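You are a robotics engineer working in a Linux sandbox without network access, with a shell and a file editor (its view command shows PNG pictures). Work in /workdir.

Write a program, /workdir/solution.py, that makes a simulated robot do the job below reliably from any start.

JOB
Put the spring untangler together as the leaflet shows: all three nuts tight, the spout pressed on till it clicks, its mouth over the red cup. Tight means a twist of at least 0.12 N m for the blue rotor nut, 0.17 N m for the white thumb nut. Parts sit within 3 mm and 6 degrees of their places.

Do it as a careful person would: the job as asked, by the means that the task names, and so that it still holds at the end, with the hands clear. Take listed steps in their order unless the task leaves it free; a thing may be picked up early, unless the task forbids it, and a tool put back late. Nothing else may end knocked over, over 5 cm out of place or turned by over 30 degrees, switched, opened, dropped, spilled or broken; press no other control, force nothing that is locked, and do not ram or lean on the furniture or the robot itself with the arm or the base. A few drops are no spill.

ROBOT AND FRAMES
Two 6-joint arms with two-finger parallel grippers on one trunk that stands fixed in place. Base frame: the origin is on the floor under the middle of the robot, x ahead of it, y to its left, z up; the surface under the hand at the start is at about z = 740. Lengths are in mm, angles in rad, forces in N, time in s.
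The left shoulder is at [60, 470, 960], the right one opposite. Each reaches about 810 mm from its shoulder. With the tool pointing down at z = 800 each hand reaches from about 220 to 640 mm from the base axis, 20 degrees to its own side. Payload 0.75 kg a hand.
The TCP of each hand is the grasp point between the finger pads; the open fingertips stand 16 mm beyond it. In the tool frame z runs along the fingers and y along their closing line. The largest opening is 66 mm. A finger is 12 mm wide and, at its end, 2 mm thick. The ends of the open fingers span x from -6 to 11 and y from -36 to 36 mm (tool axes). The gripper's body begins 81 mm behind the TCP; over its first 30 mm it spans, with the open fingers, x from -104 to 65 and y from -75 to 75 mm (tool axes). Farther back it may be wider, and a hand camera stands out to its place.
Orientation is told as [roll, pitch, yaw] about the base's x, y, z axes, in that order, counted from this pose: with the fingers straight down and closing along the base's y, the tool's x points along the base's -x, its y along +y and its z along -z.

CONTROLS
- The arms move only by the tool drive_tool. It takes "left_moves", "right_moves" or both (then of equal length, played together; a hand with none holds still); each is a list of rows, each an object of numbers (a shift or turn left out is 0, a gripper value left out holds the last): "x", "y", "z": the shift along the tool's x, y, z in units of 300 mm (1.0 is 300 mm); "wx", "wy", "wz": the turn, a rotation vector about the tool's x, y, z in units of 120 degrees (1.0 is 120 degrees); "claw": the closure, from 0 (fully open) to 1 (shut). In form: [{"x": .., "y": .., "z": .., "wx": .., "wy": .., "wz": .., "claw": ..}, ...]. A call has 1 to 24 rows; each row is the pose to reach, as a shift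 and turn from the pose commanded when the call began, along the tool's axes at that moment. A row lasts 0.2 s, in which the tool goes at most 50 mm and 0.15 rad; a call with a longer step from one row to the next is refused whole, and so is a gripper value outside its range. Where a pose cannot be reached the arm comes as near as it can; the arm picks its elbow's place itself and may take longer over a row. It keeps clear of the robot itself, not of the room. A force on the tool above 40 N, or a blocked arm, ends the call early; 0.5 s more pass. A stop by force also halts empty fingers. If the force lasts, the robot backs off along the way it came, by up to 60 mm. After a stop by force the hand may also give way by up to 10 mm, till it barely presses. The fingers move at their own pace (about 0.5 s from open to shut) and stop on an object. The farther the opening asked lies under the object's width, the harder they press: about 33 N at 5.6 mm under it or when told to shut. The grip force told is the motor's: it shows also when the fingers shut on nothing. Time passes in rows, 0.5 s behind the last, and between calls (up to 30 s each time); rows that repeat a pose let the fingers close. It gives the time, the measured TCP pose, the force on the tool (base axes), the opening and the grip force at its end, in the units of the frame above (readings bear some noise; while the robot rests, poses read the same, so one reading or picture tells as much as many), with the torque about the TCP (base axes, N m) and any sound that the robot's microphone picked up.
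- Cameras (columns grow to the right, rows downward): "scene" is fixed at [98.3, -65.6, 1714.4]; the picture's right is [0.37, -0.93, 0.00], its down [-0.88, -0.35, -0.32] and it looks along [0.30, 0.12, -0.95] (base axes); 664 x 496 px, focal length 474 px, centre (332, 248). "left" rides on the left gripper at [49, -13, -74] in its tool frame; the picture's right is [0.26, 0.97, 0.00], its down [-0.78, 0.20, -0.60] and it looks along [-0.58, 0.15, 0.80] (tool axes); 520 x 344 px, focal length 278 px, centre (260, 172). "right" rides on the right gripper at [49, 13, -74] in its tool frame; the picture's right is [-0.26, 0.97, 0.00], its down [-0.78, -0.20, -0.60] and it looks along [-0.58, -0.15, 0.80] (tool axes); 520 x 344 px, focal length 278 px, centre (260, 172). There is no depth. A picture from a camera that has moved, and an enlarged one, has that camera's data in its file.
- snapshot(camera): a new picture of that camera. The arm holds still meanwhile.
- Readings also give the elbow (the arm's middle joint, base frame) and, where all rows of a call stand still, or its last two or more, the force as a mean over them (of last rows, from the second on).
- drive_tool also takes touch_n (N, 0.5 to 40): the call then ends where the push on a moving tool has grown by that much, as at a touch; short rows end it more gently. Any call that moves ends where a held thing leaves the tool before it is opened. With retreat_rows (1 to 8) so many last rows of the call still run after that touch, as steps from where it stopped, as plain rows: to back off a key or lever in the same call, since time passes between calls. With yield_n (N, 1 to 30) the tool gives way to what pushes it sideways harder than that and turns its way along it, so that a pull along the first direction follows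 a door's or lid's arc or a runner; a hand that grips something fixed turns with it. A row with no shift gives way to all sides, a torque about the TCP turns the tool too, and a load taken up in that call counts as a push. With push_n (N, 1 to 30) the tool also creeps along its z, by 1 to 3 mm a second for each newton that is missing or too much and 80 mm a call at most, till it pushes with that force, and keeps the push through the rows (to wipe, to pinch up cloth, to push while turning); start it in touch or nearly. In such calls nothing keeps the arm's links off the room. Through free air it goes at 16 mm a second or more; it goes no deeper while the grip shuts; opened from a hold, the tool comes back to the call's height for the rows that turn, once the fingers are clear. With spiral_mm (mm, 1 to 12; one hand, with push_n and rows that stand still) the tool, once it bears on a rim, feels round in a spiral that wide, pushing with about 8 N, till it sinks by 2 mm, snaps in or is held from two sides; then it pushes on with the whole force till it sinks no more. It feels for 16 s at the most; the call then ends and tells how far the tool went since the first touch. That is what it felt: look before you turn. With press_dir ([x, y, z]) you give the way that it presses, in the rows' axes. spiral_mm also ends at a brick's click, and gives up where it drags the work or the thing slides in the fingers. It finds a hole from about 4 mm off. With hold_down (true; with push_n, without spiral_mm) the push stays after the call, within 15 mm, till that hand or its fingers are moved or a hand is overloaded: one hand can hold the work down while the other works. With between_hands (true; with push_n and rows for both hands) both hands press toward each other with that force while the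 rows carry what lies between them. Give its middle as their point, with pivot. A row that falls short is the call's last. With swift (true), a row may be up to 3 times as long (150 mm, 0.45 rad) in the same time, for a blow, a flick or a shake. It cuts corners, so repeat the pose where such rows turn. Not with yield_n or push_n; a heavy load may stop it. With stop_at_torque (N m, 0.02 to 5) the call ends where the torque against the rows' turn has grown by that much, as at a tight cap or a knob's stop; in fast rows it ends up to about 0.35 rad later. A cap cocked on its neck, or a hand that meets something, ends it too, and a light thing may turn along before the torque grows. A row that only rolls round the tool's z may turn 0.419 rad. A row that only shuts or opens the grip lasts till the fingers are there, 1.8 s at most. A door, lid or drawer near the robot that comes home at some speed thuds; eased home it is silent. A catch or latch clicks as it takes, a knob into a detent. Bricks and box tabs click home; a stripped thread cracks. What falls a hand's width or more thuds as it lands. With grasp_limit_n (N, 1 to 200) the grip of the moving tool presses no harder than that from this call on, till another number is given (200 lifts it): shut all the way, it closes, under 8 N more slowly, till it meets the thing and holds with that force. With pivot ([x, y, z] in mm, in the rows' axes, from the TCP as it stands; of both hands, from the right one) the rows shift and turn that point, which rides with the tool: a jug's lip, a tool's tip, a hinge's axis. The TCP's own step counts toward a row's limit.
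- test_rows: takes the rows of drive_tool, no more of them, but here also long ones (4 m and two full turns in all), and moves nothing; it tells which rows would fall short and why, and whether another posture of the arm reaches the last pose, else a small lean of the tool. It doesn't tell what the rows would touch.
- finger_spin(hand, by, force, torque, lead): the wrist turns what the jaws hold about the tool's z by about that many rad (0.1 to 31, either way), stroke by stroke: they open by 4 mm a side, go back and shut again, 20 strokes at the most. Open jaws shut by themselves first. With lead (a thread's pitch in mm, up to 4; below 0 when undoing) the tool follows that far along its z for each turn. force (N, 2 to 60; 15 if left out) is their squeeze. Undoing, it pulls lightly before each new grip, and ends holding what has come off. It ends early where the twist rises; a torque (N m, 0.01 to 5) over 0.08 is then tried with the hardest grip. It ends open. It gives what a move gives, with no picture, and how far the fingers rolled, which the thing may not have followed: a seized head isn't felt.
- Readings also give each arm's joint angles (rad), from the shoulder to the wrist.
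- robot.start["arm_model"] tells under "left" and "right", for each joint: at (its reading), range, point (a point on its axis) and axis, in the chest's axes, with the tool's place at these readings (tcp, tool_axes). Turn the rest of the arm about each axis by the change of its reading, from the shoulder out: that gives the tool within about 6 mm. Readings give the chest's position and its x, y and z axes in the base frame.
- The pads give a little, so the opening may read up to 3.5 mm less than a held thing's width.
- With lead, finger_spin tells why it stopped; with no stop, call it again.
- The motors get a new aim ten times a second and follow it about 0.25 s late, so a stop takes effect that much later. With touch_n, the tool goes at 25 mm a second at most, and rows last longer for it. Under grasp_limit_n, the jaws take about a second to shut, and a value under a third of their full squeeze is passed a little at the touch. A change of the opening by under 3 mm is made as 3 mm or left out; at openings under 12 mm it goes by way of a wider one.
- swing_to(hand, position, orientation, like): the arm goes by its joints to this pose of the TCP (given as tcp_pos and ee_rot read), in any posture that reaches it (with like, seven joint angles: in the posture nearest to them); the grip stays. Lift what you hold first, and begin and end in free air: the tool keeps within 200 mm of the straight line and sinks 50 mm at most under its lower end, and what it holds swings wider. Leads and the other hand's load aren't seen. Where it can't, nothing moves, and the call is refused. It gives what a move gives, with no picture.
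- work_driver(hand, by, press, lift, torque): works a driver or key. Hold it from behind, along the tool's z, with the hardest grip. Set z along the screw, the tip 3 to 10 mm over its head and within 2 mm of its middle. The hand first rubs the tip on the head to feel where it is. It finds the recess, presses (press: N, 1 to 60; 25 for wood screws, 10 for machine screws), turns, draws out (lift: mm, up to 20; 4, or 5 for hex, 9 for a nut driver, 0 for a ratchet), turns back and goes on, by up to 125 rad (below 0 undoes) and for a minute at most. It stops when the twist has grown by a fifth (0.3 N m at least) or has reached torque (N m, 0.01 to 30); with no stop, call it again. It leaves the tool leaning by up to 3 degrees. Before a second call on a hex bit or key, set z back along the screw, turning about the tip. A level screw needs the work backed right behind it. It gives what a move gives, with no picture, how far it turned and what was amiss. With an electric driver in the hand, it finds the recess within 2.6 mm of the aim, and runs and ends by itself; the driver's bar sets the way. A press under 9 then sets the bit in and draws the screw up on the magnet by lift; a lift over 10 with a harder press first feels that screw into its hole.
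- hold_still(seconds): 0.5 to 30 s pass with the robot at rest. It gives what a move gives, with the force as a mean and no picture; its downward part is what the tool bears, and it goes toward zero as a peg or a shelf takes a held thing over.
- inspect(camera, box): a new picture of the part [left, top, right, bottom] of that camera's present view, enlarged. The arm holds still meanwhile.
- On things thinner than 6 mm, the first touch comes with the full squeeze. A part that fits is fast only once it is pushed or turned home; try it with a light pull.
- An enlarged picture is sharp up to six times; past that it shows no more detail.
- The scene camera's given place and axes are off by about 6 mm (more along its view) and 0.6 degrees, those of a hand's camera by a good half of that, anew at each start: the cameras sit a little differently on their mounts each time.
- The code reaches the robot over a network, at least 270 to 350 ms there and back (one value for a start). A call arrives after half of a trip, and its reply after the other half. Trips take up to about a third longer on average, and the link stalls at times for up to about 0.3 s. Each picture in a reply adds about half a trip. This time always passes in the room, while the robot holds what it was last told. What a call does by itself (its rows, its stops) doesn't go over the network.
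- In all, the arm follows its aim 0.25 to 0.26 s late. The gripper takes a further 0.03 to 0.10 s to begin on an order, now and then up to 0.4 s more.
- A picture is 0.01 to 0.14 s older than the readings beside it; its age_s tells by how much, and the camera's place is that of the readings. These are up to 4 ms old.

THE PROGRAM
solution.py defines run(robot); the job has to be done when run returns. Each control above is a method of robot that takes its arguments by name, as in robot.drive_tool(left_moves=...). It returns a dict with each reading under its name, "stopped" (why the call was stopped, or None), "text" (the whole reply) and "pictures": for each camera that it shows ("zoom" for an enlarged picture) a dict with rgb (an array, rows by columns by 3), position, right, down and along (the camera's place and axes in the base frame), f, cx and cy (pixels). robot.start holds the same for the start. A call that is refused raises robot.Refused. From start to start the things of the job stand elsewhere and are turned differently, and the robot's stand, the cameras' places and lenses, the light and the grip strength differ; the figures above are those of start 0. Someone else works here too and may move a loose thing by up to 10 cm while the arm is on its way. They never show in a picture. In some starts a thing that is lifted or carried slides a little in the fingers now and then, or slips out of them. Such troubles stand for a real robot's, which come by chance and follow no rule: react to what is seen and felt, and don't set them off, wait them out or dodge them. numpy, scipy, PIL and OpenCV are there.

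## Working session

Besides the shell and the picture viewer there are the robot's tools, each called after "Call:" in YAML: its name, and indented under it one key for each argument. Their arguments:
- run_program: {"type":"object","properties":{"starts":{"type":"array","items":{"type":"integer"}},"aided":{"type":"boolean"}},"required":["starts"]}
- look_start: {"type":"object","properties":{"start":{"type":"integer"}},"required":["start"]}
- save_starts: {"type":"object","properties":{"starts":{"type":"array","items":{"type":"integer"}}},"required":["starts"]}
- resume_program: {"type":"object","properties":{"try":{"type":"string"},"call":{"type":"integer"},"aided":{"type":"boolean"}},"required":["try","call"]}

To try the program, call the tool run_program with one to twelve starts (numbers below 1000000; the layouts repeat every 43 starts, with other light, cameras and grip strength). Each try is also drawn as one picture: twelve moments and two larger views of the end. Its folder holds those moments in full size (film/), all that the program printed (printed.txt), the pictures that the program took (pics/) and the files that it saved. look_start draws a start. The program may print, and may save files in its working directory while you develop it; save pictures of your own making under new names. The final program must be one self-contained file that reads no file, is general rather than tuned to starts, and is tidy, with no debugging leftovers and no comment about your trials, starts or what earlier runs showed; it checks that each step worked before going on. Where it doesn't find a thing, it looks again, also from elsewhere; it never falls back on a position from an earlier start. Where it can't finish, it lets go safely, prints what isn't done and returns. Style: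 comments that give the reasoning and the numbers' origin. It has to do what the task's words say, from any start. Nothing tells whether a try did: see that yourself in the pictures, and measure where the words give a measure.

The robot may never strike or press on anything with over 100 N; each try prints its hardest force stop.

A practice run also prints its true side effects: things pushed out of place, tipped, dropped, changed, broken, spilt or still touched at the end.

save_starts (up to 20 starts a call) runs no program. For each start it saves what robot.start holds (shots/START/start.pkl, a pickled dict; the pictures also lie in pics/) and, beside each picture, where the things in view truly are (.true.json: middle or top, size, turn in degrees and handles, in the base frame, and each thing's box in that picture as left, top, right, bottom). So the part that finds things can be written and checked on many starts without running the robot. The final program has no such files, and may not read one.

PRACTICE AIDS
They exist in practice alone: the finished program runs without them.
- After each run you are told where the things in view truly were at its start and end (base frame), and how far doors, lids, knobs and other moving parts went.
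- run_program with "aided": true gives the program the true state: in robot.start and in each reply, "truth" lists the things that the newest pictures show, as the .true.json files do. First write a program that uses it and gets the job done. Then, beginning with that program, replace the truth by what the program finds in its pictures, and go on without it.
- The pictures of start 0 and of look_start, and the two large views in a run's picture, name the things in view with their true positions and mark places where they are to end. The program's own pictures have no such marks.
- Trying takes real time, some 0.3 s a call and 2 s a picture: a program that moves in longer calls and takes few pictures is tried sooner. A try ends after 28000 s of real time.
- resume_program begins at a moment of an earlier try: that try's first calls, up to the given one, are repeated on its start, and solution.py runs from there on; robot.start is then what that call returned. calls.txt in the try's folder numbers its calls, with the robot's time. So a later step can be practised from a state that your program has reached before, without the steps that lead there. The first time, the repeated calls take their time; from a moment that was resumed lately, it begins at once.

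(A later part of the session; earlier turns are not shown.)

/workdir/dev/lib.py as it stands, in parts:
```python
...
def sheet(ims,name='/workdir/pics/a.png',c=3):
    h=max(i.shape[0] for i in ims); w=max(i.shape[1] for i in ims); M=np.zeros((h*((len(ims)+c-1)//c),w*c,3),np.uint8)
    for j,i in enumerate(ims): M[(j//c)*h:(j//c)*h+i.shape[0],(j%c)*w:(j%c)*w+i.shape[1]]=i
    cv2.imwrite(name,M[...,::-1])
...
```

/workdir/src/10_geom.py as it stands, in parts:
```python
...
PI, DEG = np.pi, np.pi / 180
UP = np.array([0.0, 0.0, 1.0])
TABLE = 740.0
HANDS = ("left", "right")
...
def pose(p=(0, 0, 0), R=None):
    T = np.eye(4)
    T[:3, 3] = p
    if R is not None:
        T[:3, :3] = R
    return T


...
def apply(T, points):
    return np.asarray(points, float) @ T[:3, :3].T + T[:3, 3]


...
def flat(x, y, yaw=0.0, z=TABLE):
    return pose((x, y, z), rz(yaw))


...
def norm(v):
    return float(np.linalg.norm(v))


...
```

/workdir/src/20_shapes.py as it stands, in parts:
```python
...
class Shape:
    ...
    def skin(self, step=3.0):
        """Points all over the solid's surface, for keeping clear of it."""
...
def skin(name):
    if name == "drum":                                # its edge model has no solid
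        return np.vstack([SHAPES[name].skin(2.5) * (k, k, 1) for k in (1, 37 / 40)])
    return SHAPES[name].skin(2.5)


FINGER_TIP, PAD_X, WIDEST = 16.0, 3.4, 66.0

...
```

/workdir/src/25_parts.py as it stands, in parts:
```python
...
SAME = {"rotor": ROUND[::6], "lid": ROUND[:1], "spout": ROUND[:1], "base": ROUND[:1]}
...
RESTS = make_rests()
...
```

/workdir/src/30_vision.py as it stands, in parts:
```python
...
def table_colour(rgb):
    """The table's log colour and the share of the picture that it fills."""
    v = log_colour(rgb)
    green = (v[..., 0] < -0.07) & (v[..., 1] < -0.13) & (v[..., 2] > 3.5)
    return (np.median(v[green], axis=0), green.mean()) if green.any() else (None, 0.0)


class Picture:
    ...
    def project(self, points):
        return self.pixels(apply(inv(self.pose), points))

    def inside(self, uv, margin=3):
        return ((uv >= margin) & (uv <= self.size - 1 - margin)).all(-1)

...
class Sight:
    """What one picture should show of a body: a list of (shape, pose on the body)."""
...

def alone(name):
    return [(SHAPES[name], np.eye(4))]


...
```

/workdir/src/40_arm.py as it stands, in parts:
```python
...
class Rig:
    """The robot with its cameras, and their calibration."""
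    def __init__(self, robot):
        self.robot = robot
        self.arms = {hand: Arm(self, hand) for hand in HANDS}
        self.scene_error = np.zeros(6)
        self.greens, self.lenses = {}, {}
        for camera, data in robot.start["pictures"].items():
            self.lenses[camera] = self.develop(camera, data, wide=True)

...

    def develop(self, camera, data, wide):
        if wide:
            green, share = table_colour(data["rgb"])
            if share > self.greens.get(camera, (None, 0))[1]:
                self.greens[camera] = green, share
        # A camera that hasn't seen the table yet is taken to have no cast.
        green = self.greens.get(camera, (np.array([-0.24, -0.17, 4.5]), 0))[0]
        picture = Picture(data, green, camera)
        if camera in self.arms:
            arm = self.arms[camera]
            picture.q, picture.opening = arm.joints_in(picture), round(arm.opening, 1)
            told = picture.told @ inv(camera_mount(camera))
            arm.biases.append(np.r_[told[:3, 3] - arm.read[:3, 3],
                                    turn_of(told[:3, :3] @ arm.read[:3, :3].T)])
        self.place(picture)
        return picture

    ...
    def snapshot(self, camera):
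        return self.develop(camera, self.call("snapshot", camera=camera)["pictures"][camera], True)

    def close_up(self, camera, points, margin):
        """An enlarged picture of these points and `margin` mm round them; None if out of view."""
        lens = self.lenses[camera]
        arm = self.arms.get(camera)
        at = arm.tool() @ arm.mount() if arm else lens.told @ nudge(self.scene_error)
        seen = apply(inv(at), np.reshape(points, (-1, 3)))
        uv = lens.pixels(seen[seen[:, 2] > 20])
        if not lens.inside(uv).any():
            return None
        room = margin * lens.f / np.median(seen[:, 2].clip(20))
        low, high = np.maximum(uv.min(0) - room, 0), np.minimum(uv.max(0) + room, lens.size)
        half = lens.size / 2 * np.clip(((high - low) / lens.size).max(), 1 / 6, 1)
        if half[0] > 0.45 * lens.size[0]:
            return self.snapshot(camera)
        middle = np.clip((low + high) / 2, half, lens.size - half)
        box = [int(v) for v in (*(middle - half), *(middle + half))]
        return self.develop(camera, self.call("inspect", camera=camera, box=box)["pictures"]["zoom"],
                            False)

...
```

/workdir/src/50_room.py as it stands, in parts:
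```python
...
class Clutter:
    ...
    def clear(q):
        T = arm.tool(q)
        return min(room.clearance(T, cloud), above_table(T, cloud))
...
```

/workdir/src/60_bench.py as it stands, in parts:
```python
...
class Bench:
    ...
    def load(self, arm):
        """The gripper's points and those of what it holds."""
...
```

Call:
run_program:
  starts: [0,2,3,6,7,8,11,14,15,17]
  aided: true

```text
start 0: the program ran to its end; ended at 15 s after 19 calls; force stops 0; side effects: none; picture: runs/024_start0/film.png
truly, at the start (base frame, mm): untangler base middle [524.0, 96.0, 823.0], turned -78.0 degrees; orange rotor middle [344.0, 165.0, 748.0], turned -96.0 degrees; clear drum middle [529.0, 267.0, 775.0], turned 87.0 degrees; black drum lid middle [361.0, 293.0, 751.0], turned 110.0 degrees; red catch cup middle [317.0, -103.0, 764.0], turned 17.0 degrees; yellow funnel middle [387.0, 12.0, 766.0], turned -35.0 degrees; blue rotor nut middle [615.0, 233.0, 747.0], turned -130.0 degrees; white thumb nut middle [286.0, 21.0, 747.0], turned -151.0 degrees; white thumb nut middle [512.0, -190.0, 747.0], turned 43.0 degrees; grey outlet spout middle [511.0, -187.0, 749.0], turned -150.0 degrees; brass thumb nut middle [463.0, -233.0, 747.0], turned -90.0 degrees; peg board middle [535.0, -101.0, 759.0], turned -90.0 degrees; ram bar middle [400.0, -290.0, 747.0], turned -90.0 degrees; steel lever middle [330.0, -293.0, 754.0], turned -180.0 degrees; red spacer middle [523.0, -235.0, 750.0], turned -90.0 degrees; brass thumb nut middle [463.0, -293.0, 747.0], turned -90.0 degrees
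truly, at the end (base frame, mm): untangler base middle [524.0, 96.0, 823.0], turned -78.0 degrees; orange rotor middle [344.0, 165.0, 748.0], turned -96.0 degrees; clear drum middle [529.0, 267.0, 775.0], turned 87.0 degrees; black drum lid middle [361.0, 293.0, 751.0], turned 110.0 degrees; red catch cup middle [317.0, -103.0, 764.0], turned 17.0 degrees; yellow funnel middle [387.0, 12.0, 766.0], turned -35.0 degrees; blue rotor nut middle [615.0, 233.0, 747.0], turned -130.0 degrees; white thumb nut middle [286.0, 21.0, 747.0], turned -151.0 degrees; white thumb nut middle [512.0, -190.0, 747.0], turned 43.0 degrees; grey outlet spout middle [511.0, -187.0, 749.0], turned -150.0 degrees; black ball knob middle [330.0, -440.0, 753.0], turned -90.0 degrees; steel lever middle [330.0, -293.0, 754.0], turned -180.0 degrees; brass die middle [400.0, -440.0, 751.0], turned -90.0 degrees; ram bar middle [400.0, -290.0, 747.0], turned -90.0 degrees; blue bridge middle [383.0, -610.0, 765.0], turned -90.0 degrees; brass thumb nut middle [463.0, -293.0, 747.0], turned -90.0 degrees

start 2: the program ran to its end; ended at 16 s after 19 calls; force stops 0; side effects: none; picture: runs/024_start2/film.png
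truly, at the start (base frame, mm): untangler base middle [490.0, 34.0, 823.0], turned -91.0 degrees; orange rotor middle [289.0, 127.0, 748.0], turned 12.0 degrees; clear drum middle [507.0, 246.0, 775.0], turned 150.0 degrees; black drum lid middle [352.0, 228.0, 751.0], turned -90.0 degrees; red catch cup middle [302.0, -169.0, 764.0], turned 17.0 degrees; yellow funnel middle [353.0, -55.0, 766.0], turned -4.0 degrees; blue rotor nut middle [224.0, 192.0, 747.0], turned -94.0 degrees; white thumb nut middle [262.0, -32.0, 747.0], turned 68.0 degrees; white thumb nut middle [341.0, 60.0, 747.0], turned 144.0 degrees; grey outlet spout middle [426.0, -189.0, 756.0], turned -112.0 degrees; peg board middle [484.0, -179.0, 759.0], turned -105.0 degrees; brass thumb nut middle [413.0, -283.0, 747.0], turned -90.0 degrees; red spacer middle [473.0, -285.0, 750.0], turned -90.0 degrees; ram bar middle [350.0, -340.0, 747.0], turned -90.0 degrees; return spring middle [530.0, -285.0, 762.0], turned -90.0 degrees; brass thumb nut middle [413.0, -343.0, 747.0], turned -90.0 degrees
truly, at the end (base frame, mm): untangler base middle [490.0, 34.0, 823.0], turned -91.0 degrees; orange rotor middle [289.0, 127.0, 748.0], turned 12.0 degrees; clear drum middle [507.0, 246.0, 775.0], turned 150.0 degrees; black drum lid middle [352.0, 228.0, 751.0], turned -90.0 degrees; red catch cup middle [302.0, -169.0, 764.0], turned 17.0 degrees; yellow funnel middle [353.0, -55.0, 766.0], turned -4.0 degrees; blue rotor nut middle [224.0, 192.0, 747.0], turned -94.0 degrees; white thumb nut middle [262.0, -32.0, 747.0], turned 68.0 degrees; white thumb nut middle [341.0, 60.0, 747.0], turned 144.0 degrees; grey outlet spout middle [426.0, -189.0, 756.0], turned -112.0 degrees; steel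 lever middle [280.0, -343.0, 754.0], turned -180.0 degrees; black ball knob middle [280.0, -490.0, 753.0], turned -90.0 degrees; ram bar middle [350.0, -340.0, 747.0], turned -90.0 degrees; brass die middle [350.0, -490.0, 751.0], turned -90.0 degrees; brass thumb nut middle [413.0, -343.0, 747.0], turned -90.0 degrees; brass thumb nut middle [413.0, -283.0, 747.0], turned -90.0 degrees

start 3: the program ran to its end; ended at 14 s after 19 calls; force stops 0; side effects: none; picture: runs/024_start3/film.png
truly, at the start (base frame, mm): untangler base middle [548.0, -30.0, 823.0], turned -77.0 degrees; orange rotor middle [383.0, 46.0, 748.0], turned -52.0 degrees; clear drum middle [591.0, 152.0, 775.0], turned -38.0 degrees; black drum lid middle [408.0, 200.0, 751.0], turned -145.0 degrees; red catch cup middle [382.0, -255.0, 764.0], turned 0.0 degrees; yellow funnel middle [357.0, -46.0, 766.0], turned -4.0 degrees; blue rotor nut middle [427.0, -74.0, 747.0], turned -57.0 degrees; white thumb nut middle [354.0, -182.0, 747.0], turned 20.0 degrees; white thumb nut middle [402.0, -175.0, 747.0], turned 119.0 degrees; grey outlet spout middle [351.0, 54.0, 758.0], turned 167.0 degrees; brass thumb nut middle [463.0, -333.0, 747.0], turned -90.0 degrees; peg board middle [535.0, -201.0, 759.0], turned -90.0 degrees; ram bar middle [400.0, -390.0, 747.0], turned -90.0 degrees; steel lever middle [330.0, -393.0, 754.0], turned 180.0 degrees; red spacer middle [523.0, -335.0, 750.0], turned -90.0 degrees; brass thumb nut middle [463.0, -393.0, 747.0], turned -90.0 degrees
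truly, at the end (base frame, mm): untangler base middle [548.0, -30.0, 823.0], turned -77.0 degrees; orange rotor middle [383.0, 46.0, 748.0], turned -52.0 degrees; clear drum middle [591.0, 152.0, 775.0], turned -38.0 degrees; black drum lid middle [408.0, 200.0, 751.0], turned -145.0 degrees; red catch cup middle [382.0, -255.0, 764.0], turned 0.0 degrees; yellow funnel middle [357.0, -46.0, 766.0], turned -4.0 degrees; blue rotor nut middle [427.0, -74.0, 747.0], turned -57.0 degrees; white thumb nut middle [354.0, -182.0, 747.0], turned 20.0 degrees; white thumb nut middle [402.0, -175.0, 747.0], turned 119.0 degrees; grey outlet spout middle [351.0, 54.0, 758.0], turned 167.0 degrees; steel lever middle [330.0, -393.0, 754.0], turned 180.0 degrees; black ball knob middle [330.0, -540.0, 753.0], turned -90.0 degrees; ram bar middle [400.0, -390.0, 747.0], turned -90.0 degrees; brass die middle [400.0, -540.0, 751.0], turned -90.0 degrees; brass thumb nut middle [463.0, -393.0, 747.0], turned -90.0 degrees; brass thumb nut middle [463.0, -333.0, 747.0], turned -90.0 degrees

start 6: the program ran to its end; ended at 15 s after 19 calls; force stops 0; side effects: none; picture: runs/024_start6/film.png
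truly, at the start (base frame, mm): untangler base middle [521.0, 75.0, 823.0], turned 59.0 degrees; orange rotor middle [344.0, 157.0, 748.0], turned -86.0 degrees; clear drum middle [568.0, 254.0, 775.0], turned -173.0 degrees; black drum lid middle [399.0, 289.0, 751.0], turned -97.0 degrees; red catch cup middle [374.0, -76.0, 764.0], turned -176.0 degrees; yellow funnel middle [587.0, -126.0, 778.0], turned 87.0 degrees; blue rotor nut middle [276.0, 206.0, 747.0], turned -175.0 degrees; white thumb nut middle [432.0, -140.0, 747.0], turned 63.0 degrees; white thumb nut middle [527.0, -183.0, 747.0], turned -86.0 degrees; grey outlet spout middle [316.0, 58.0, 749.0], turned 22.0 degrees; brass thumb nut middle [463.0, -233.0, 747.0], turned -90.0 degrees; steel lever middle [330.0, -293.0, 754.0], turned -180.0 degrees; ram bar middle [400.0, -290.0, 747.0], turned -90.0 degrees; peg board middle [535.0, -101.0, 759.0], turned -90.0 degrees; brass thumb nut middle [463.0, -293.0, 747.0], turned -90.0 degrees; red spacer middle [523.0, -235.0, 750.0], turned -90.0 degrees
truly, at the end (base frame, mm): untangler base middle [521.0, 75.0, 823.0], turned 59.0 degrees; orange rotor middle [344.0, 157.0, 748.0], turned -86.0 degrees; clear drum middle [568.0, 254.0, 775.0], turned -173.0 degrees; black drum lid middle [399.0, 289.0, 751.0], turned -97.0 degrees; red catch cup middle [374.0, -76.0, 764.0], turned -176.0 degrees; yellow funnel middle [587.0, -126.0, 778.0], turned 87.0 degrees; blue rotor nut middle [276.0, 206.0, 747.0], turned -175.0 degrees; white thumb nut middle [432.0, -140.0, 747.0], turned 63.0 degrees; white thumb nut middle [527.0, -183.0, 747.0], turned -86.0 degrees; grey outlet spout middle [316.0, 58.0, 749.0], turned 22.0 degrees; black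 ball knob middle [330.0, -440.0, 753.0], turned -90.0 degrees; steel lever middle [330.0, -293.0, 754.0], turned -180.0 degrees; brass die middle [400.0, -440.0, 751.0], turned -90.0 degrees; ram bar middle [400.0, -290.0, 747.0], turned -90.0 degrees; blue bridge middle [383.0, -610.0, 765.0], turned -90.0 degrees; brass thumb nut middle [463.0, -293.0, 747.0], turned -90.0 degrees

start 7: the program ran to its end; ended at 15 s after 19 calls; force stops 0; side effects: none; picture: runs/024_start7/film.png
truly, at the start (base frame, mm): untangler base middle [502.0, -8.0, 823.0], turned 117.0 degrees; orange rotor middle [350.0, 72.0, 748.0], turned -98.0 degrees; clear drum middle [555.0, 177.0, 775.0], turned -109.0 degrees; black drum lid middle [405.0, 175.0, 751.0], turned -90.0 degrees; red catch cup middle [403.0, -179.0, 764.0], turned 0.0 degrees; yellow funnel middle [322.0, -178.0, 766.0], turned -117.0 degrees; blue rotor nut middle [341.0, 245.0, 747.0], turned 87.0 degrees; white thumb nut middle [298.0, -41.0, 747.0], turned -73.0 degrees; white thumb nut middle [372.0, -30.0, 747.0], turned 110.0 degrees; grey outlet spout middle [574.0, -252.0, 757.0], turned -17.0 degrees; peg board middle [551.0, -198.0, 759.0], turned -78.0 degrees; brass thumb nut middle [463.0, -333.0, 747.0], turned -90.0 degrees; ram bar middle [400.0, -390.0, 747.0], turned -90.0 degrees; red spacer middle [523.0, -335.0, 750.0], turned -90.0 degrees; steel lever middle [330.0, -393.0, 754.0], turned -180.0 degrees; brass thumb nut middle [463.0, -393.0, 747.0], turned -90.0 degrees
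truly, at the end (base frame, mm): untangler base middle [502.0, -8.0, 823.0], turned 117.0 degrees; orange rotor middle [350.0, 72.0, 748.0], turned -98.0 degrees; clear drum middle [555.0, 177.0, 775.0], turned -109.0 degrees; black drum lid middle [405.0, 175.0, 751.0], turned -90.0 degrees; red catch cup middle [403.0, -179.0, 764.0], turned 0.0 degrees; yellow funnel middle [322.0, -178.0, 766.0], turned -117.0 degrees; blue rotor nut middle [341.0, 245.0, 747.0], turned 87.0 degrees; white thumb nut middle [298.0, -41.0, 747.0], turned -73.0 degrees; white thumb nut middle [372.0, -30.0, 747.0], turned 110.0 degrees; grey outlet spout middle [574.0, -252.0, 757.0], turned -17.0 degrees; steel lever middle [330.0, -393.0, 754.0], turned -180.0 degrees; ram bar middle [400.0, -390.0, 747.0], turned -90.0 degrees; black ball knob middle [330.0, -540.0, 753.0], turned -90.0 degrees; brass die middle [400.0, -540.0, 751.0], turned -90.0 degrees; brass thumb nut middle [463.0, -393.0, 747.0], turned -90.0 degrees; brass thumb nut middle [463.0, -333.0, 747.0], turned -90.0 degrees

start 8: the program ran to its end; ended at 15 s after 19 calls; force stops 0; side effects: none; picture: runs/024_start8/film.png
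truly, at the start (base frame, mm): untangler base middle [468.0, 113.0, 823.0], turned 87.0 degrees; orange rotor middle [239.0, 152.0, 748.0], turned 90.0 degrees; clear drum middle [518.0, 300.0, 775.0], turned -96.0 degrees; black drum lid middle [362.0, 296.0, 751.0], turned 169.0 degrees; red catch cup middle [295.0, -141.0, 764.0], turned -56.0 degrees; yellow funnel middle [511.0, -147.0, 778.0], turned 130.0 degrees; blue rotor nut middle [275.0, -11.0, 747.0], turned 7.0 degrees; white thumb nut middle [363.0, -102.0, 747.0], turned 64.0 degrees; white thumb nut middle [349.0, 183.0, 747.0], turned 176.0 degrees; grey outlet spout middle [334.0, 97.0, 749.0], turned 91.0 degrees; brass thumb nut middle [413.0, -233.0, 747.0], turned -90.0 degrees; ram bar middle [350.0, -290.0, 747.0], turned -90.0 degrees; steel lever middle [280.0, -293.0, 754.0], turned 180.0 degrees; peg board middle [524.0, -104.0, 759.0], turned -90.0 degrees; red spacer middle [473.0, -235.0, 750.0], turned -90.0 degrees; return spring middle [530.0, -235.0, 762.0], turned -90.0 degrees
truly, at the end (base frame, mm): untangler base middle [468.0, 113.0, 823.0], turned 87.0 degrees; orange rotor middle [239.0, 152.0, 748.0], turned 90.0 degrees; clear drum middle [518.0, 300.0, 775.0], turned -96.0 degrees; black drum lid middle [362.0, 296.0, 751.0], turned 169.0 degrees; red catch cup middle [295.0, -141.0, 764.0], turned -56.0 degrees; yellow funnel middle [511.0, -147.0, 778.0], turned 130.0 degrees; blue rotor nut middle [275.0, -11.0, 747.0], turned 7.0 degrees; white thumb nut middle [363.0, -102.0, 747.0], turned 64.0 degrees; white thumb nut middle [349.0, 183.0, 747.0], turned 176.0 degrees; grey outlet spout middle [334.0, 97.0, 749.0], turned 91.0 degrees; black ball knob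 middle [280.0, -440.0, 753.0], turned -90.0 degrees; steel lever middle [280.0, -293.0, 754.0], turned 180.0 degrees; brass die middle [350.0, -440.0, 751.0], turned -90.0 degrees; ram bar middle [350.0, -290.0, 747.0], turned -90.0 degrees; brass thumb nut middle [413.0, -293.0, 747.0], turned -90.0 degrees; blue bridge middle [332.0, -610.0, 765.0], turned -90.0 degrees

start 11: the program ran to its end; ended at 16 s after 19 calls; force stops 0; side effects: none; picture: runs/024_start11/film.png
truly, at the start (base frame, mm): untangler base middle [480.0, -1.0, 823.0], turned 89.0 degrees; orange rotor middle [354.0, -66.0, 748.0], turned -76.0 degrees; clear drum middle [499.0, 172.0, 775.0], turned -143.0 degrees; black drum lid middle [284.0, 118.0, 751.0], turned 11.0 degrees; red catch cup middle [262.0, -205.0, 764.0], turned -34.0 degrees; yellow funnel middle [620.0, -189.0, 758.0], turned 140.0 degrees; blue rotor nut middle [363.0, -154.0, 747.0], turned -127.0 degrees; white thumb nut middle [379.0, 58.0, 747.0], turned 134.0 degrees; white thumb nut middle [348.0, -204.0, 747.0], turned 160.0 degrees; grey outlet spout middle [334.0, -48.0, 758.0], turned -17.0 degrees; peg board middle [528.0, -194.0, 759.0], turned -73.0 degrees; brass thumb nut middle [413.0, -383.0, 747.0], turned -90.0 degrees; red spacer middle [473.0, -385.0, 750.0], turned -90.0 degrees; ram bar middle [350.0, -440.0, 747.0], turned -90.0 degrees
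truly, at the end (base frame, mm): untangler base middle [480.0, -1.0, 823.0], turned 89.0 degrees; orange rotor middle [354.0, -66.0, 748.0], turned -76.0 degrees; clear drum middle [499.0, 172.0, 775.0], turned -143.0 degrees; black drum lid middle [284.0, 118.0, 751.0], turned 11.0 degrees; red catch cup middle [262.0, -205.0, 764.0], turned -34.0 degrees; yellow funnel middle [620.0, -189.0, 758.0], turned 140.0 degrees; blue rotor nut middle [363.0, -154.0, 747.0], turned -127.0 degrees; white thumb nut middle [379.0, 58.0, 747.0], turned 134.0 degrees; white thumb nut middle [348.0, -204.0, 747.0], turned 160.0 degrees; grey outlet spout middle [334.0, -48.0, 758.0], turned -17.0 degrees; steel lever middle [280.0, -443.0, 754.0], turned 180.0 degrees; ram bar middle [350.0, -440.0, 747.0], turned -90.0 degrees; brass thumb nut middle [413.0, -383.0, 747.0], turned -90.0 degrees; brass thumb nut middle [413.0, -443.0, 747.0], turned -90.0 degrees; black ball knob middle [280.0, -590.0, 753.0], turned -90.0 degrees; brass die middle [350.0, -590.0, 751.0], turned -90.0 degrees

start 14: the program ran to its end; ended at 14 s after 19 calls; force stops 0; side effects: none; picture: runs/024_start14/film.png
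truly, at the start (base frame, mm): untangler base middle [523.0, 12.0, 823.0], turned -3.0 degrees; orange rotor middle [342.0, -2.0, 748.0], turned -71.0 degrees; clear drum middle [545.0, 153.0, 775.0], turned -149.0 degrees; black drum lid middle [407.0, 170.0, 751.0], turned -90.0 degrees; red catch cup middle [409.0, -255.0, 764.0], turned 86.0 degrees; yellow funnel middle [356.0, -145.0, 766.0], turned 32.0 degrees; blue rotor nut middle [305.0, 88.0, 747.0], turned -39.0 degrees; white thumb nut middle [273.0, -230.0, 747.0], turned 120.0 degrees; white thumb nut middle [362.0, 77.0, 747.0], turned 87.0 degrees; grey outlet spout middle [543.0, -199.0, 753.0], turned 50.0 degrees; peg board middle [487.0, -146.0, 759.0], turned -107.0 degrees; brass thumb nut middle [463.0, -333.0, 747.0], turned -90.0 degrees; ram bar middle [400.0, -390.0, 747.0], turned -90.0 degrees; red spacer middle [523.0, -335.0, 750.0], turned -90.0 degrees; steel lever middle [330.0, -393.0, 754.0], turned 180.0 degrees; brass thumb nut middle [463.0, -393.0, 747.0], turned -90.0 degrees
truly, at the end (base frame, mm): untangler base middle [523.0, 12.0, 823.0], turned -3.0 degrees; orange rotor middle [342.0, -2.0, 748.0], turned -71.0 degrees; clear drum middle [545.0, 153.0, 775.0], turned -149.0 degrees; black drum lid middle [407.0, 170.0, 751.0], turned -90.0 degrees; red catch cup middle [409.0, -255.0, 764.0], turned 86.0 degrees; yellow funnel middle [356.0, -145.0, 766.0], turned 32.0 degrees; blue rotor nut middle [305.0, 88.0, 747.0], turned -39.0 degrees; white thumb nut middle [273.0, -230.0, 747.0], turned 120.0 degrees; white thumb nut middle [362.0, 77.0, 747.0], turned 87.0 degrees; grey outlet spout middle [543.0, -199.0, 753.0], turned 50.0 degrees; steel lever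 middle [330.0, -393.0, 754.0], turned 180.0 degrees; black ball knob middle [330.0, -540.0, 753.0], turned -90.0 degrees; ram bar middle [400.0, -390.0, 747.0], turned -90.0 degrees; brass die middle [400.0, -540.0, 751.0], turned -90.0 degrees; brass thumb nut middle [463.0, -393.0, 747.0], turned -90.0 degrees; brass thumb nut middle [463.0, -333.0, 747.0], turned -90.0 degrees

start 15: the program ran to its end; ended at 16 s after 19 calls; force stops 0; side effects: none; picture: runs/024_start15/film.png
truly, at the start (base frame, mm): untangler base middle [460.0, -64.0, 823.0], turned -90.0 degrees; orange rotor middle [287.0, 30.0, 748.0], turned -30.0 degrees; clear drum middle [547.0, 110.0, 775.0], turned -67.0 degrees; black drum lid middle [389.0, 140.0, 751.0], turned -95.0 degrees; red catch cup middle [325.0, -61.0, 764.0], turned 45.0 degrees; yellow funnel middle [335.0, -184.0, 766.0], turned 66.0 degrees; blue rotor nut middle [581.0, -104.0, 747.0], turned 126.0 degrees; white thumb nut middle [258.0, -216.0, 747.0], turned 104.0 degrees; white thumb nut middle [232.0, -295.0, 747.0], turned -98.0 degrees; grey outlet spout middle [427.0, -201.0, 749.0], turned -137.0 degrees; return spring middle [530.0, -385.0, 762.0], turned -90.0 degrees; red spacer middle [473.0, -385.0, 750.0], turned -90.0 degrees; return spring middle [530.0, -440.0, 762.0], turned -90.0 degrees; brass thumb nut middle [413.0, -383.0, 747.0], turned -90.0 degrees; red spacer middle [473.0, -440.0, 750.0], turned -90.0 degrees; brass thumb nut middle [413.0, -443.0, 747.0], turned -90.0 degrees
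truly, at the end (base frame, mm): untangler base middle [460.0, -64.0, 823.0], turned -90.0 degrees; orange rotor middle [287.0, 30.0, 748.0], turned -30.0 degrees; clear drum middle [547.0, 110.0, 775.0], turned -67.0 degrees; black drum lid middle [389.0, 140.0, 751.0], turned -95.0 degrees; red catch cup middle [325.0, -61.0, 764.0], turned 45.0 degrees; yellow funnel middle [335.0, -184.0, 766.0], turned 66.0 degrees; blue rotor nut middle [581.0, -104.0, 747.0], turned 126.0 degrees; white thumb nut middle [258.0, -216.0, 747.0], turned 104.0 degrees; white thumb nut middle [232.0, -295.0, 747.0], turned -98.0 degrees; grey outlet spout middle [427.0, -201.0, 749.0], turned -137.0 degrees; steel lever middle [280.0, -443.0, 754.0], turned 180.0 degrees; ram bar middle [350.0, -440.0, 747.0], turned -90.0 degrees; brass thumb nut middle [413.0, -383.0, 747.0], turned -90.0 degrees; brass thumb nut middle [413.0, -443.0, 747.0], turned -90.0 degrees; black ball knob middle [280.0, -590.0, 753.0], turned -90.0 degrees; brass die middle [350.0, -590.0, 751.0], turned -90.0 degrees

start 17: the program ran to its end; ended at 14 s after 19 calls; force stops 0; side effects: none; picture: runs/024_start17/film.png
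truly, at the start (base frame, mm): untangler base middle [483.0, 49.0, 823.0], turned 81.0 degrees; orange rotor middle [309.0, 105.0, 748.0], turned 123.0 degrees; clear drum middle [529.0, 255.0, 775.0], turned -22.0 degrees; black drum lid middle [359.0, 237.0, 751.0], turned -98.0 degrees; red catch cup middle [367.0, -75.0, 764.0], turned 90.0 degrees; yellow funnel middle [270.0, -165.0, 766.0], turned 135.0 degrees; blue rotor nut middle [351.0, -170.0, 747.0], turned 177.0 degrees; white thumb nut middle [353.0, -2.0, 747.0], turned -60.0 degrees; white thumb nut middle [238.0, 100.0, 747.0], turned 75.0 degrees; grey outlet spout middle [559.0, -198.0, 755.0], turned -117.0 degrees; leaflet middle [738.0, 66.0, 873.0], turned -95.0 degrees; brass thumb nut middle [413.0, -283.0, 747.0], turned -90.0 degrees; peg board middle [493.0, -169.0, 759.0], turned -77.0 degrees; steel lever middle [280.0, -343.0, 754.0], turned 180.0 degrees; ram bar middle [350.0, -340.0, 747.0], turned -90.0 degrees; red spacer middle [473.0, -285.0, 750.0], turned -90.0 degrees
truly, at the end (base frame, mm): untangler base middle [483.0, 49.0, 823.0], turned 81.0 degrees; orange rotor middle [309.0, 105.0, 748.0], turned 123.0 degrees; clear drum middle [529.0, 255.0, 775.0], turned -22.0 degrees; black drum lid middle [359.0, 237.0, 751.0], turned -98.0 degrees; red catch cup middle [367.0, -75.0, 764.0], turned 90.0 degrees; yellow funnel middle [270.0, -165.0, 766.0], turned 135.0 degrees; blue rotor nut middle [351.0, -170.0, 747.0], turned 177.0 degrees; white thumb nut middle [353.0, -2.0, 747.0], turned -60.0 degrees; white thumb nut middle [238.0, 100.0, 747.0], turned 75.0 degrees; grey outlet spout middle [559.0, -198.0, 755.0], turned -117.0 degrees; steel lever middle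 [280.0, -343.0, 754.0], turned 180.0 degrees; black ball knob middle [280.0, -490.0, 753.0], turned -90.0 degrees; ram bar middle [350.0, -340.0, 747.0], turned -90.0 degrees; brass die middle [350.0, -490.0, 751.0], turned -90.0 degrees; brass thumb nut middle [413.0, -343.0, 747.0], turned -90.0 degrees; brass thumb nut middle [413.0, -283.0, 747.0], turned -90.0 degrees
```

```bash
cd /workdir && cat > dev/fake.py <<'E'
exec(open('/workdir/dev/lib.py').read())
import json
NAMES = {'untangler base': 'base', 'orange rotor': 'rotor', 'clear drum': 'drum', 'black drum lid': 'lid', 'red catch cup': 'cup',
         'yellow funnel': 'funnel', 'blue rotor nut': 'blue nut', 'white thumb nut': 'white nut', 'grey outlet spout': 'spout', 'peg board': 'board'}
class Fake:
    class Refused(Exception): pass
    def __init__(s,k):
        d=pickle.load(open('/workdir/runs/024_start%d/mosaic.pkl'%k,'rb')); s.start=d['start']; s.wide=d['wide']; s.truth=[t for t in d['truth'] if t['name'] in NAMES]
        s.big=np.vstack([np.hstack([d['tiles'][i,j]['rgb'] for i in range(4)]) for j in range(4)]); s.t00=d['tiles'][0,0]; s.n=0
    def snapshot(s,camera): return dict(pictures={'scene':s.wide},stopped=None)
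    def inspect(s,camera,box):
        s.n+=1; l,t,r,b=box; h,w=s.wide['rgb'].shape[:2]; z=w/(r-l); H=int(round((b-t)*z)); k=s.big.shape[1]/w
        M=np.array([[k/z,0,k*l+0.5*k/z-0.5],[0,k/z,k*t+0.5*k/z-0.5]])
        im=cv2.warpAffine(s.big,M,(w,H),flags=cv2.INTER_CUBIC|cv2.WARP_INVERSE_MAP)
        return dict(pictures={'zoom':dict(s.wide,rgb=im,f=s.wide['f']*z,cx=(s.wide['cx']-l)*z,cy=(s.wide['cy']-t)*z)},stopped=None)
E
cat > dev/t3.py <<'E'
exec(open('/workdir/dev/fake.py').read())
ims=[]
for k,name in ((0,'spout'),(2,'spout'),(3,'spout'),(7,'spout'),(14,'spout'),(17,'spout'),(6,'funnel'),(8,'funnel'),(11,'funnel'),(15,'base'),(0,'drum'),(15,'drum')):
    r=Fake(k); rig=Rig(r); t=[t for t in r.truth if NAMES[t['name']]==name]
    c=t[0]['centre'] if t else [547,110,775]
    p=rig.close_up('scene',[c],70 if name!='base' else 200); ims.append(cv2.resize(p.rgb,(332,248),interpolation=cv2.INTER_AREA))
print(r.big.shape,r.t00['f']/r.wide['f'],r.t00['cx']/r.wide['cx'])
sheet(ims,c=4)
E
python3 dev/t3.py
```

```text
(1984, 2656, 3) 3.9998532433225713 4.0
```

View /workdir/pics/a.png

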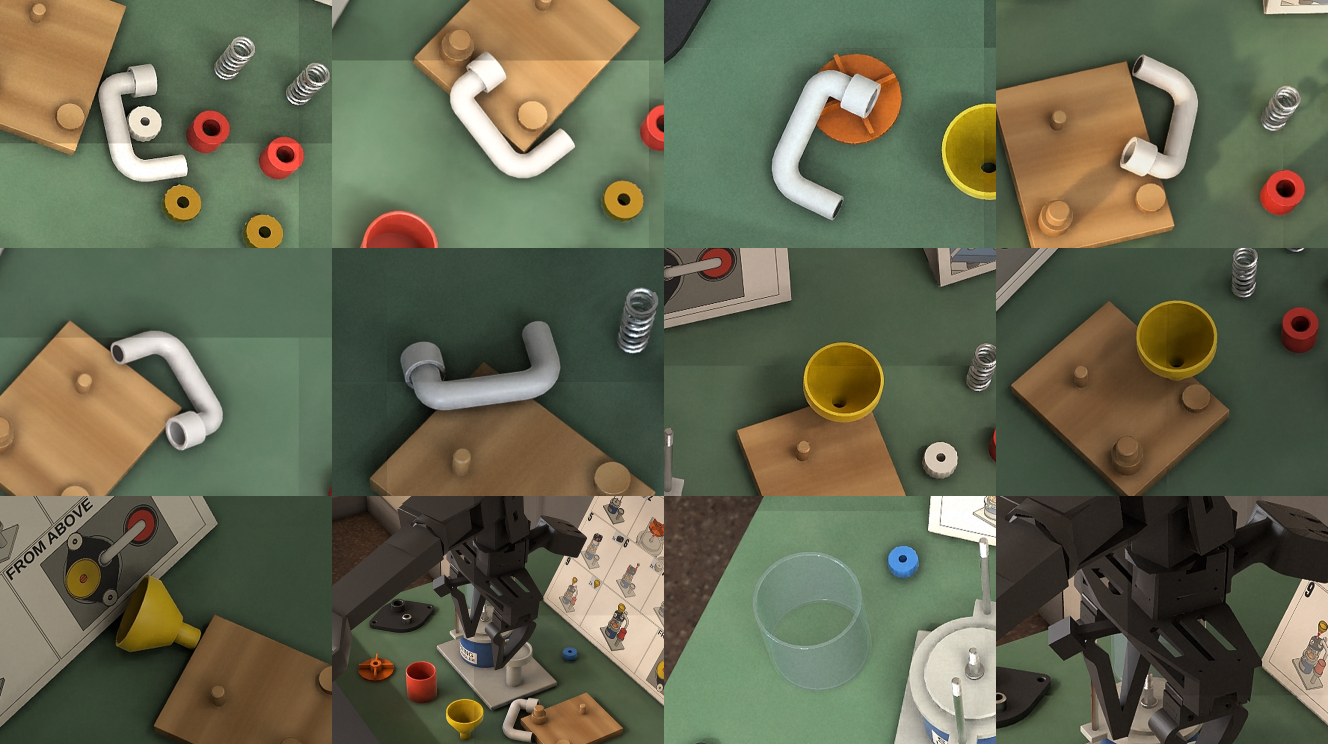

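```bash
cd /workdir && python3 - <<'E'
p='src/30_vision.py'; s=open(p).read()
s=s.replace('''def alone(name):''','''def scan(picture, name, body, cell, others):
    """(merit, pose) of the likeliest ways in which a thing rests with its middle in this cell."""
    middle, radius = cell.mean(0), size_of(name)
    scale, blur = picture.f / norm(middle - picture.pose[:3, 3]), 1.2 + 0.08 * radius
    spots = np.mgrid[cell[0, 0]:cell[-1, 0]:1.4 * blur, cell[0, 1]:cell[-1, 1]:1.4 * blur,
                     TABLE:TABLE + 1].reshape(3, -1).T
    uv = picture.project(spots + UP * skin(name)[:, 2].mean() * (name != "spout"))
    spots, uv = spots[picture.inside(uv)], uv[picture.inside(uv)].astype(int)
    if name != "drum":                                # its colour depends on what is behind it
        colour = picture.colour(max(set(body[0][0].colours), key=body[0][0].colours.count))
        share = cv2.blur(colour, (int(1.4 * radius * scale) + 1,) * 2)
        spots = spots[share[uv[:, 1], uv[:, 0]] > 0.12]
    found = []
    for rest in RESTS[name] if len(spots) else []:
        still = name not in SAME and abs(rest[2, 2]) > 0.99
        for yaw in np.arange(0, 1 if still else 90 if name == "rotor" else 360, 10) * DEG:
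            T = flat(*spots.mean(0)[:2], yaw) @ rest
            sight, shifts = Sight(picture, body, T), (spots - spots.mean(0))
            if len(sight.points) > 8:
                merit = sight.merit(np.eye(3)[None].repeat(len(spots), 0), shifts @ T[:3, :3],
                                    round(blur * scale, 0) + 0.5)
                for _ in range(2):
                    k = merit.argmax()
                    found.append((merit[k], pose(shifts[k]) @ T))
                    merit[np.linalg.norm(spots - spots[k], axis=1) < radius] = -np.inf
    return found


def alone(name):''')
open(p,'w').write(s)
p='src/20_shapes.py'; s=open(p).read()
s=s.replace('''FINGER_TIP, PAD_X''','''def size_of(name):
    return np.ptp(skin(name), axis=0).max() / 2


def middle_of(name, T):
    points = skin(name)
    return apply(T, (points.min(0) + points.max(0)) / 2)


FINGER_TIP, PAD_X''')
open(p,'w').write(s)
p='src/40_arm.py'; s=open(p).read()
a=s.index('        if wide:\n'); b=s.index('        picture = Picture(data')
s=s[:a]+'''        # Each picture has its own exposure, so the table in it is the better measure of its light.
        green, share = table_colour(data["rgb"])
        if share > 0.1:
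            self.greens[camera] = green
        green = self.greens[camera]
'''+s[b:]
s=s.replace("        self.greens, self.lenses = {}, {}\n","""        # Until it has seen the table, a camera is taken to have no cast.
        self.greens = {camera: np.array([-0.24, -0.17, 4.5]) for camera in ("scene", *HANDS)}
        self.lenses = {}
""").replace("self.develop(camera, data, wide=True)","self.develop(camera, data)").replace("def develop(self, camera, data, wide):","def develop(self, camera, data):")
s=s.replace('''["pictures"][camera], True)''','''["pictures"][camera])''').replace('''["pictures"]["zoom"],
                            False)''','''["pictures"]["zoom"])''')
open(p,'w').write(s)
E
cat > dev/t4.py <<'E'
exec(open('/workdir/dev/fake.py').read())
CELLS=[np.array([(x+a*160,y+b*190,TABLE) for a,b in product((0,1),repeat=2)]) for x in range(190,660,160) for y in range(-370,380,190)]
def go(k):
    r=Fake(k); rig=Rig(r); t0=time.time(); out={}
    tiles=[(c,rig.close_up('scene',np.vstack([c,c+(0,0,50)]),30)) for c in CELLS]; tiles=[t for t in tiles if t[1]]
    names=['base','board','spout','lid','cup','funnel','rotor','blue nut','white nut','drum']; tm={n:0 for n in names}
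    for c,p in tiles:
        for n in names:
            t1=time.time(); out.setdefault(n,[]).extend(scan(p,n,alone(n),c,[])); tm[n]+=time.time()-t1
        p.cache.clear()
    txt='%d zoom %.1f px/mm time %.0f %s\n'%(k,tiles[5][1].f/norm(tiles[5][1].pose[:3,3]-tiles[5][0][0]),time.time()-t0,{n:round(v,1) for n,v in tm.items() if v>1.5})
    for n in names:
        f=sorted(out[n],key=lambda x:-x[0]); lead=[]
        for m,T in f:
            if all(norm(middle_of(n,T)-middle_of(n,U))>size_of(n) for _,U in lead): lead.append((m,T))
            if len(lead)==4: break
        cs=[np.array(t['centre']) for t in r.truth if NAMES[t['name']]==n]
        txt+='  %s: '%n+' '.join('%.2f%s%s'%(m,'' if abs(T[2,2]-RESTS[n][0][2,2])<.1 else 'r','*' if cs and min(norm((middle_of(n,T)-c)[:2]) for c in cs)<28 else '') for m,T in lead[:3])+(' ?' if not cs else '')+';'
    return txt
from multiprocessing import Pool
cv2.setNumThreads(1)
for t in Pool(2).imap(go,[int(a) for a in sys.argv[1:]]): print(t)
E
OMP_NUM_THREADS=1 OPENBLAS_NUM_THREADS=1 python3 dev/t4.py 0 2 3 6 7 8 11 14 15 17
```

```text
0 zoom 1.7 px/mm time 15 {'base': 2.6, 'spout': 3.3, 'lid': 1.5, 'white nut': 1.5, 'drum': 3.9}
  base: 0.89* 0.31 0.29;  board: 0.49 0.15 0.04;  spout: 0.98* 0.70 0.70;  lid: 0.90r* 0.26 0.21;  cup: 1.40* 0.48r* 0.27r;  funnel: 1.48* 0.36r* 0.29r;  rotor: 0.93r* 0.37r 0.26r;  blue nut: 0.99* 0.44r 0.42r*;  white nut: 1.20r 1.14r 1.13r;  drum: 0.72* 0.44 0.37r;
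2 zoom 1.7 px/mm time 15 {'base': 2.3, 'spout': 3.4, 'lid': 2.3, 'white nut': 1.7, 'drum': 3.7}
  base: 1.11* 0.60 0.55;  board: 0.37* 0.22 0.14;  spout: 1.05* 0.80 0.80;  lid: 1.01r* 0.50r 0.45r;  cup: 1.47* 0.32r* 0.29r;  funnel: 1.52* 0.68r 0.34r;  rotor: 0.95r* 0.37r 0.36r;  blue nut: 1.13* 0.54r* 0.51r;  white nut: 1.23r 1.20r 1.17r;  drum: 0.74* 0.55r 0.52;
3 zoom 1.9 px/mm time 15 {'base': 2.5, 'spout': 3.0, 'lid': 2.2, 'drum': 4.4}
  base: 0.89* 0.40 0.34;  board: 0.52* 0.19 0.08;  spout: 1.00* 0.81 0.70;  lid: 0.83r* 0.32 0.28;  cup: 1.28* 0.39r* 0.27r;  funnel: 1.47* 0.32r 0.29r;  rotor: 0.62r* 0.39r 0.28r;  blue nut: 1.03* 0.56r 0.43r*;  white nut: 1.13r 1.06r 1.06r;  drum: 0.69* 0.40 0.29r;
6 zoom 1.7 px/mm time 15 {'base': 2.4, 'spout': 3.5, 'lid': 1.8, 'white nut': 1.6, 'drum': 3.9}
  base: 0.98* 0.30 0.23;  board: 0.53* 0.18 0.13;  spout: 1.04* 0.70 0.67;  lid: 0.96r* 0.27 0.27r;  cup: 1.24* 0.45r* 0.29r;  funnel: 1.41r* 0.27r 0.27r;  rotor: 0.95* 0.51r 0.30r;  blue nut: 1.08* 0.61r 0.52r;  white nut: 1.12r 1.08r 1.07r;  drum: 0.87* 0.45 0.33;
7 zoom 2.1 px/mm time 14 {'base': 2.3, 'spout': 2.6, 'lid': 2.6, 'drum': 3.9}
  base: 0.80* 0.23 0.18;  board: 0.52* 0.16 0.07;  spout: 0.93* 0.75 0.69;  lid: 0.86r* 0.38r 0.27r;  cup: 1.40* 0.48r* 0.30r;  funnel: 1.58* 0.74r 0.37r;  rotor: 1.02* 0.51r 0.33r;  blue nut: 0.99* 0.61r 0.53r;  white nut: 1.29r 1.25r 1.16r;  drum: 0.65* 0.52r 0.51;
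8 zoom 1.6 px/mm time 16 {'base': 2.9, 'spout': 3.9, 'lid': 1.9, 'white nut': 2.0, 'drum': 3.8}
  base: 1.03* 0.51 0.40;  board: 0.53* 0.23 0.13;  spout: 1.11* 0.78 0.70;  lid: 0.70* 0.37 0.32r;  cup: 1.22* 0.63r 0.39r;  funnel: 1.52r 0.44r 0.43*;  rotor: 1.06* 0.48r 0.28r;  blue nut: 1.06* 0.60r 0.46r;  white nut: 1.21r 1.14r* 1.13r;  drum: 0.67* 0.51 0.29r;
11 zoom 1.6 px/mm time 14 {'base': 2.6, 'spout': 3.0, 'lid': 1.5, 'drum': 4.4}
  base: 1.06* 0.42 0.29;  board: 0.43* 0.11 0.03;  spout: 0.85* 0.73 0.61;  lid: 0.80r* 0.52r 0.45r;  cup: 1.23* 0.42r* 0.29r*;  funnel: 0.99r* 0.70r 0.32r;  rotor: 0.46r 0.36* 0.36r;  blue nut: 0.97* 0.58r 0.53r;  white nut: 1.16r 1.10* 1.09*;  drum: 0.49 0.46* 0.43r;
14 zoom 1.7 px/mm time 14 {'base': 2.3, 'spout': 2.5, 'lid': 2.3, 'drum': 4.1}
  base: 1.07* 0.37 0.34;  board: 0.45* 0.20 0.10;  spout: 0.91* 0.81 0.70;  lid: 1.09r* 0.46r 0.36r;  cup: 1.52* 0.33r* 0.30r;  funnel: 1.62* 0.62r 0.37r;  rotor: 1.07* 0.46r 0.35r;  blue nut: 1.07* 0.68r 0.67r;  white nut: 1.29r 1.29r 1.24r;  drum: 0.68* 0.61 0.41r;
15 zoom 2.0 px/mm time 18 {'base': 2.8, 'spout': 3.7, 'lid': 3.8, 'white nut': 1.8, 'drum': 3.6}
  base: 0.55* 0.41 0.31;  board: 0.56 0.24 0.24 ?;  spout: 0.78* 0.72 0.67;  lid: 0.89r 0.63r 0.62r;  cup: 1.19* 0.66r 0.58r;  funnel: 1.18* 1.06r* 0.34r*;  rotor: 0.89* 0.42r 0.33r;  blue nut: 0.83* 0.72r 0.71r;  white nut: 1.05r 0.95r 0.93*;  drum: 0.23r 0.19r 0.18r;
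17 zoom 1.6 px/mm time 16 {'base': 2.7, 'spout': 4.1, 'white nut': 1.9, 'drum': 3.8}
  base: 1.02* 0.35 0.31;  board: 0.54* 0.15 0.07;  spout: 0.92* 0.72 0.67;  lid: 0.71r* 0.13r;  cup: 1.38* 0.48r 0.31r;  funnel: 1.51* 1.12r* 0.42r*;  rotor: 1.01* 0.45r 0.28r;  blue nut: 1.00* 0.66r 0.63r;  white nut: 1.26r 1.23r 1.18r;  drum: 0.76* 0.46r 0.40r;
```

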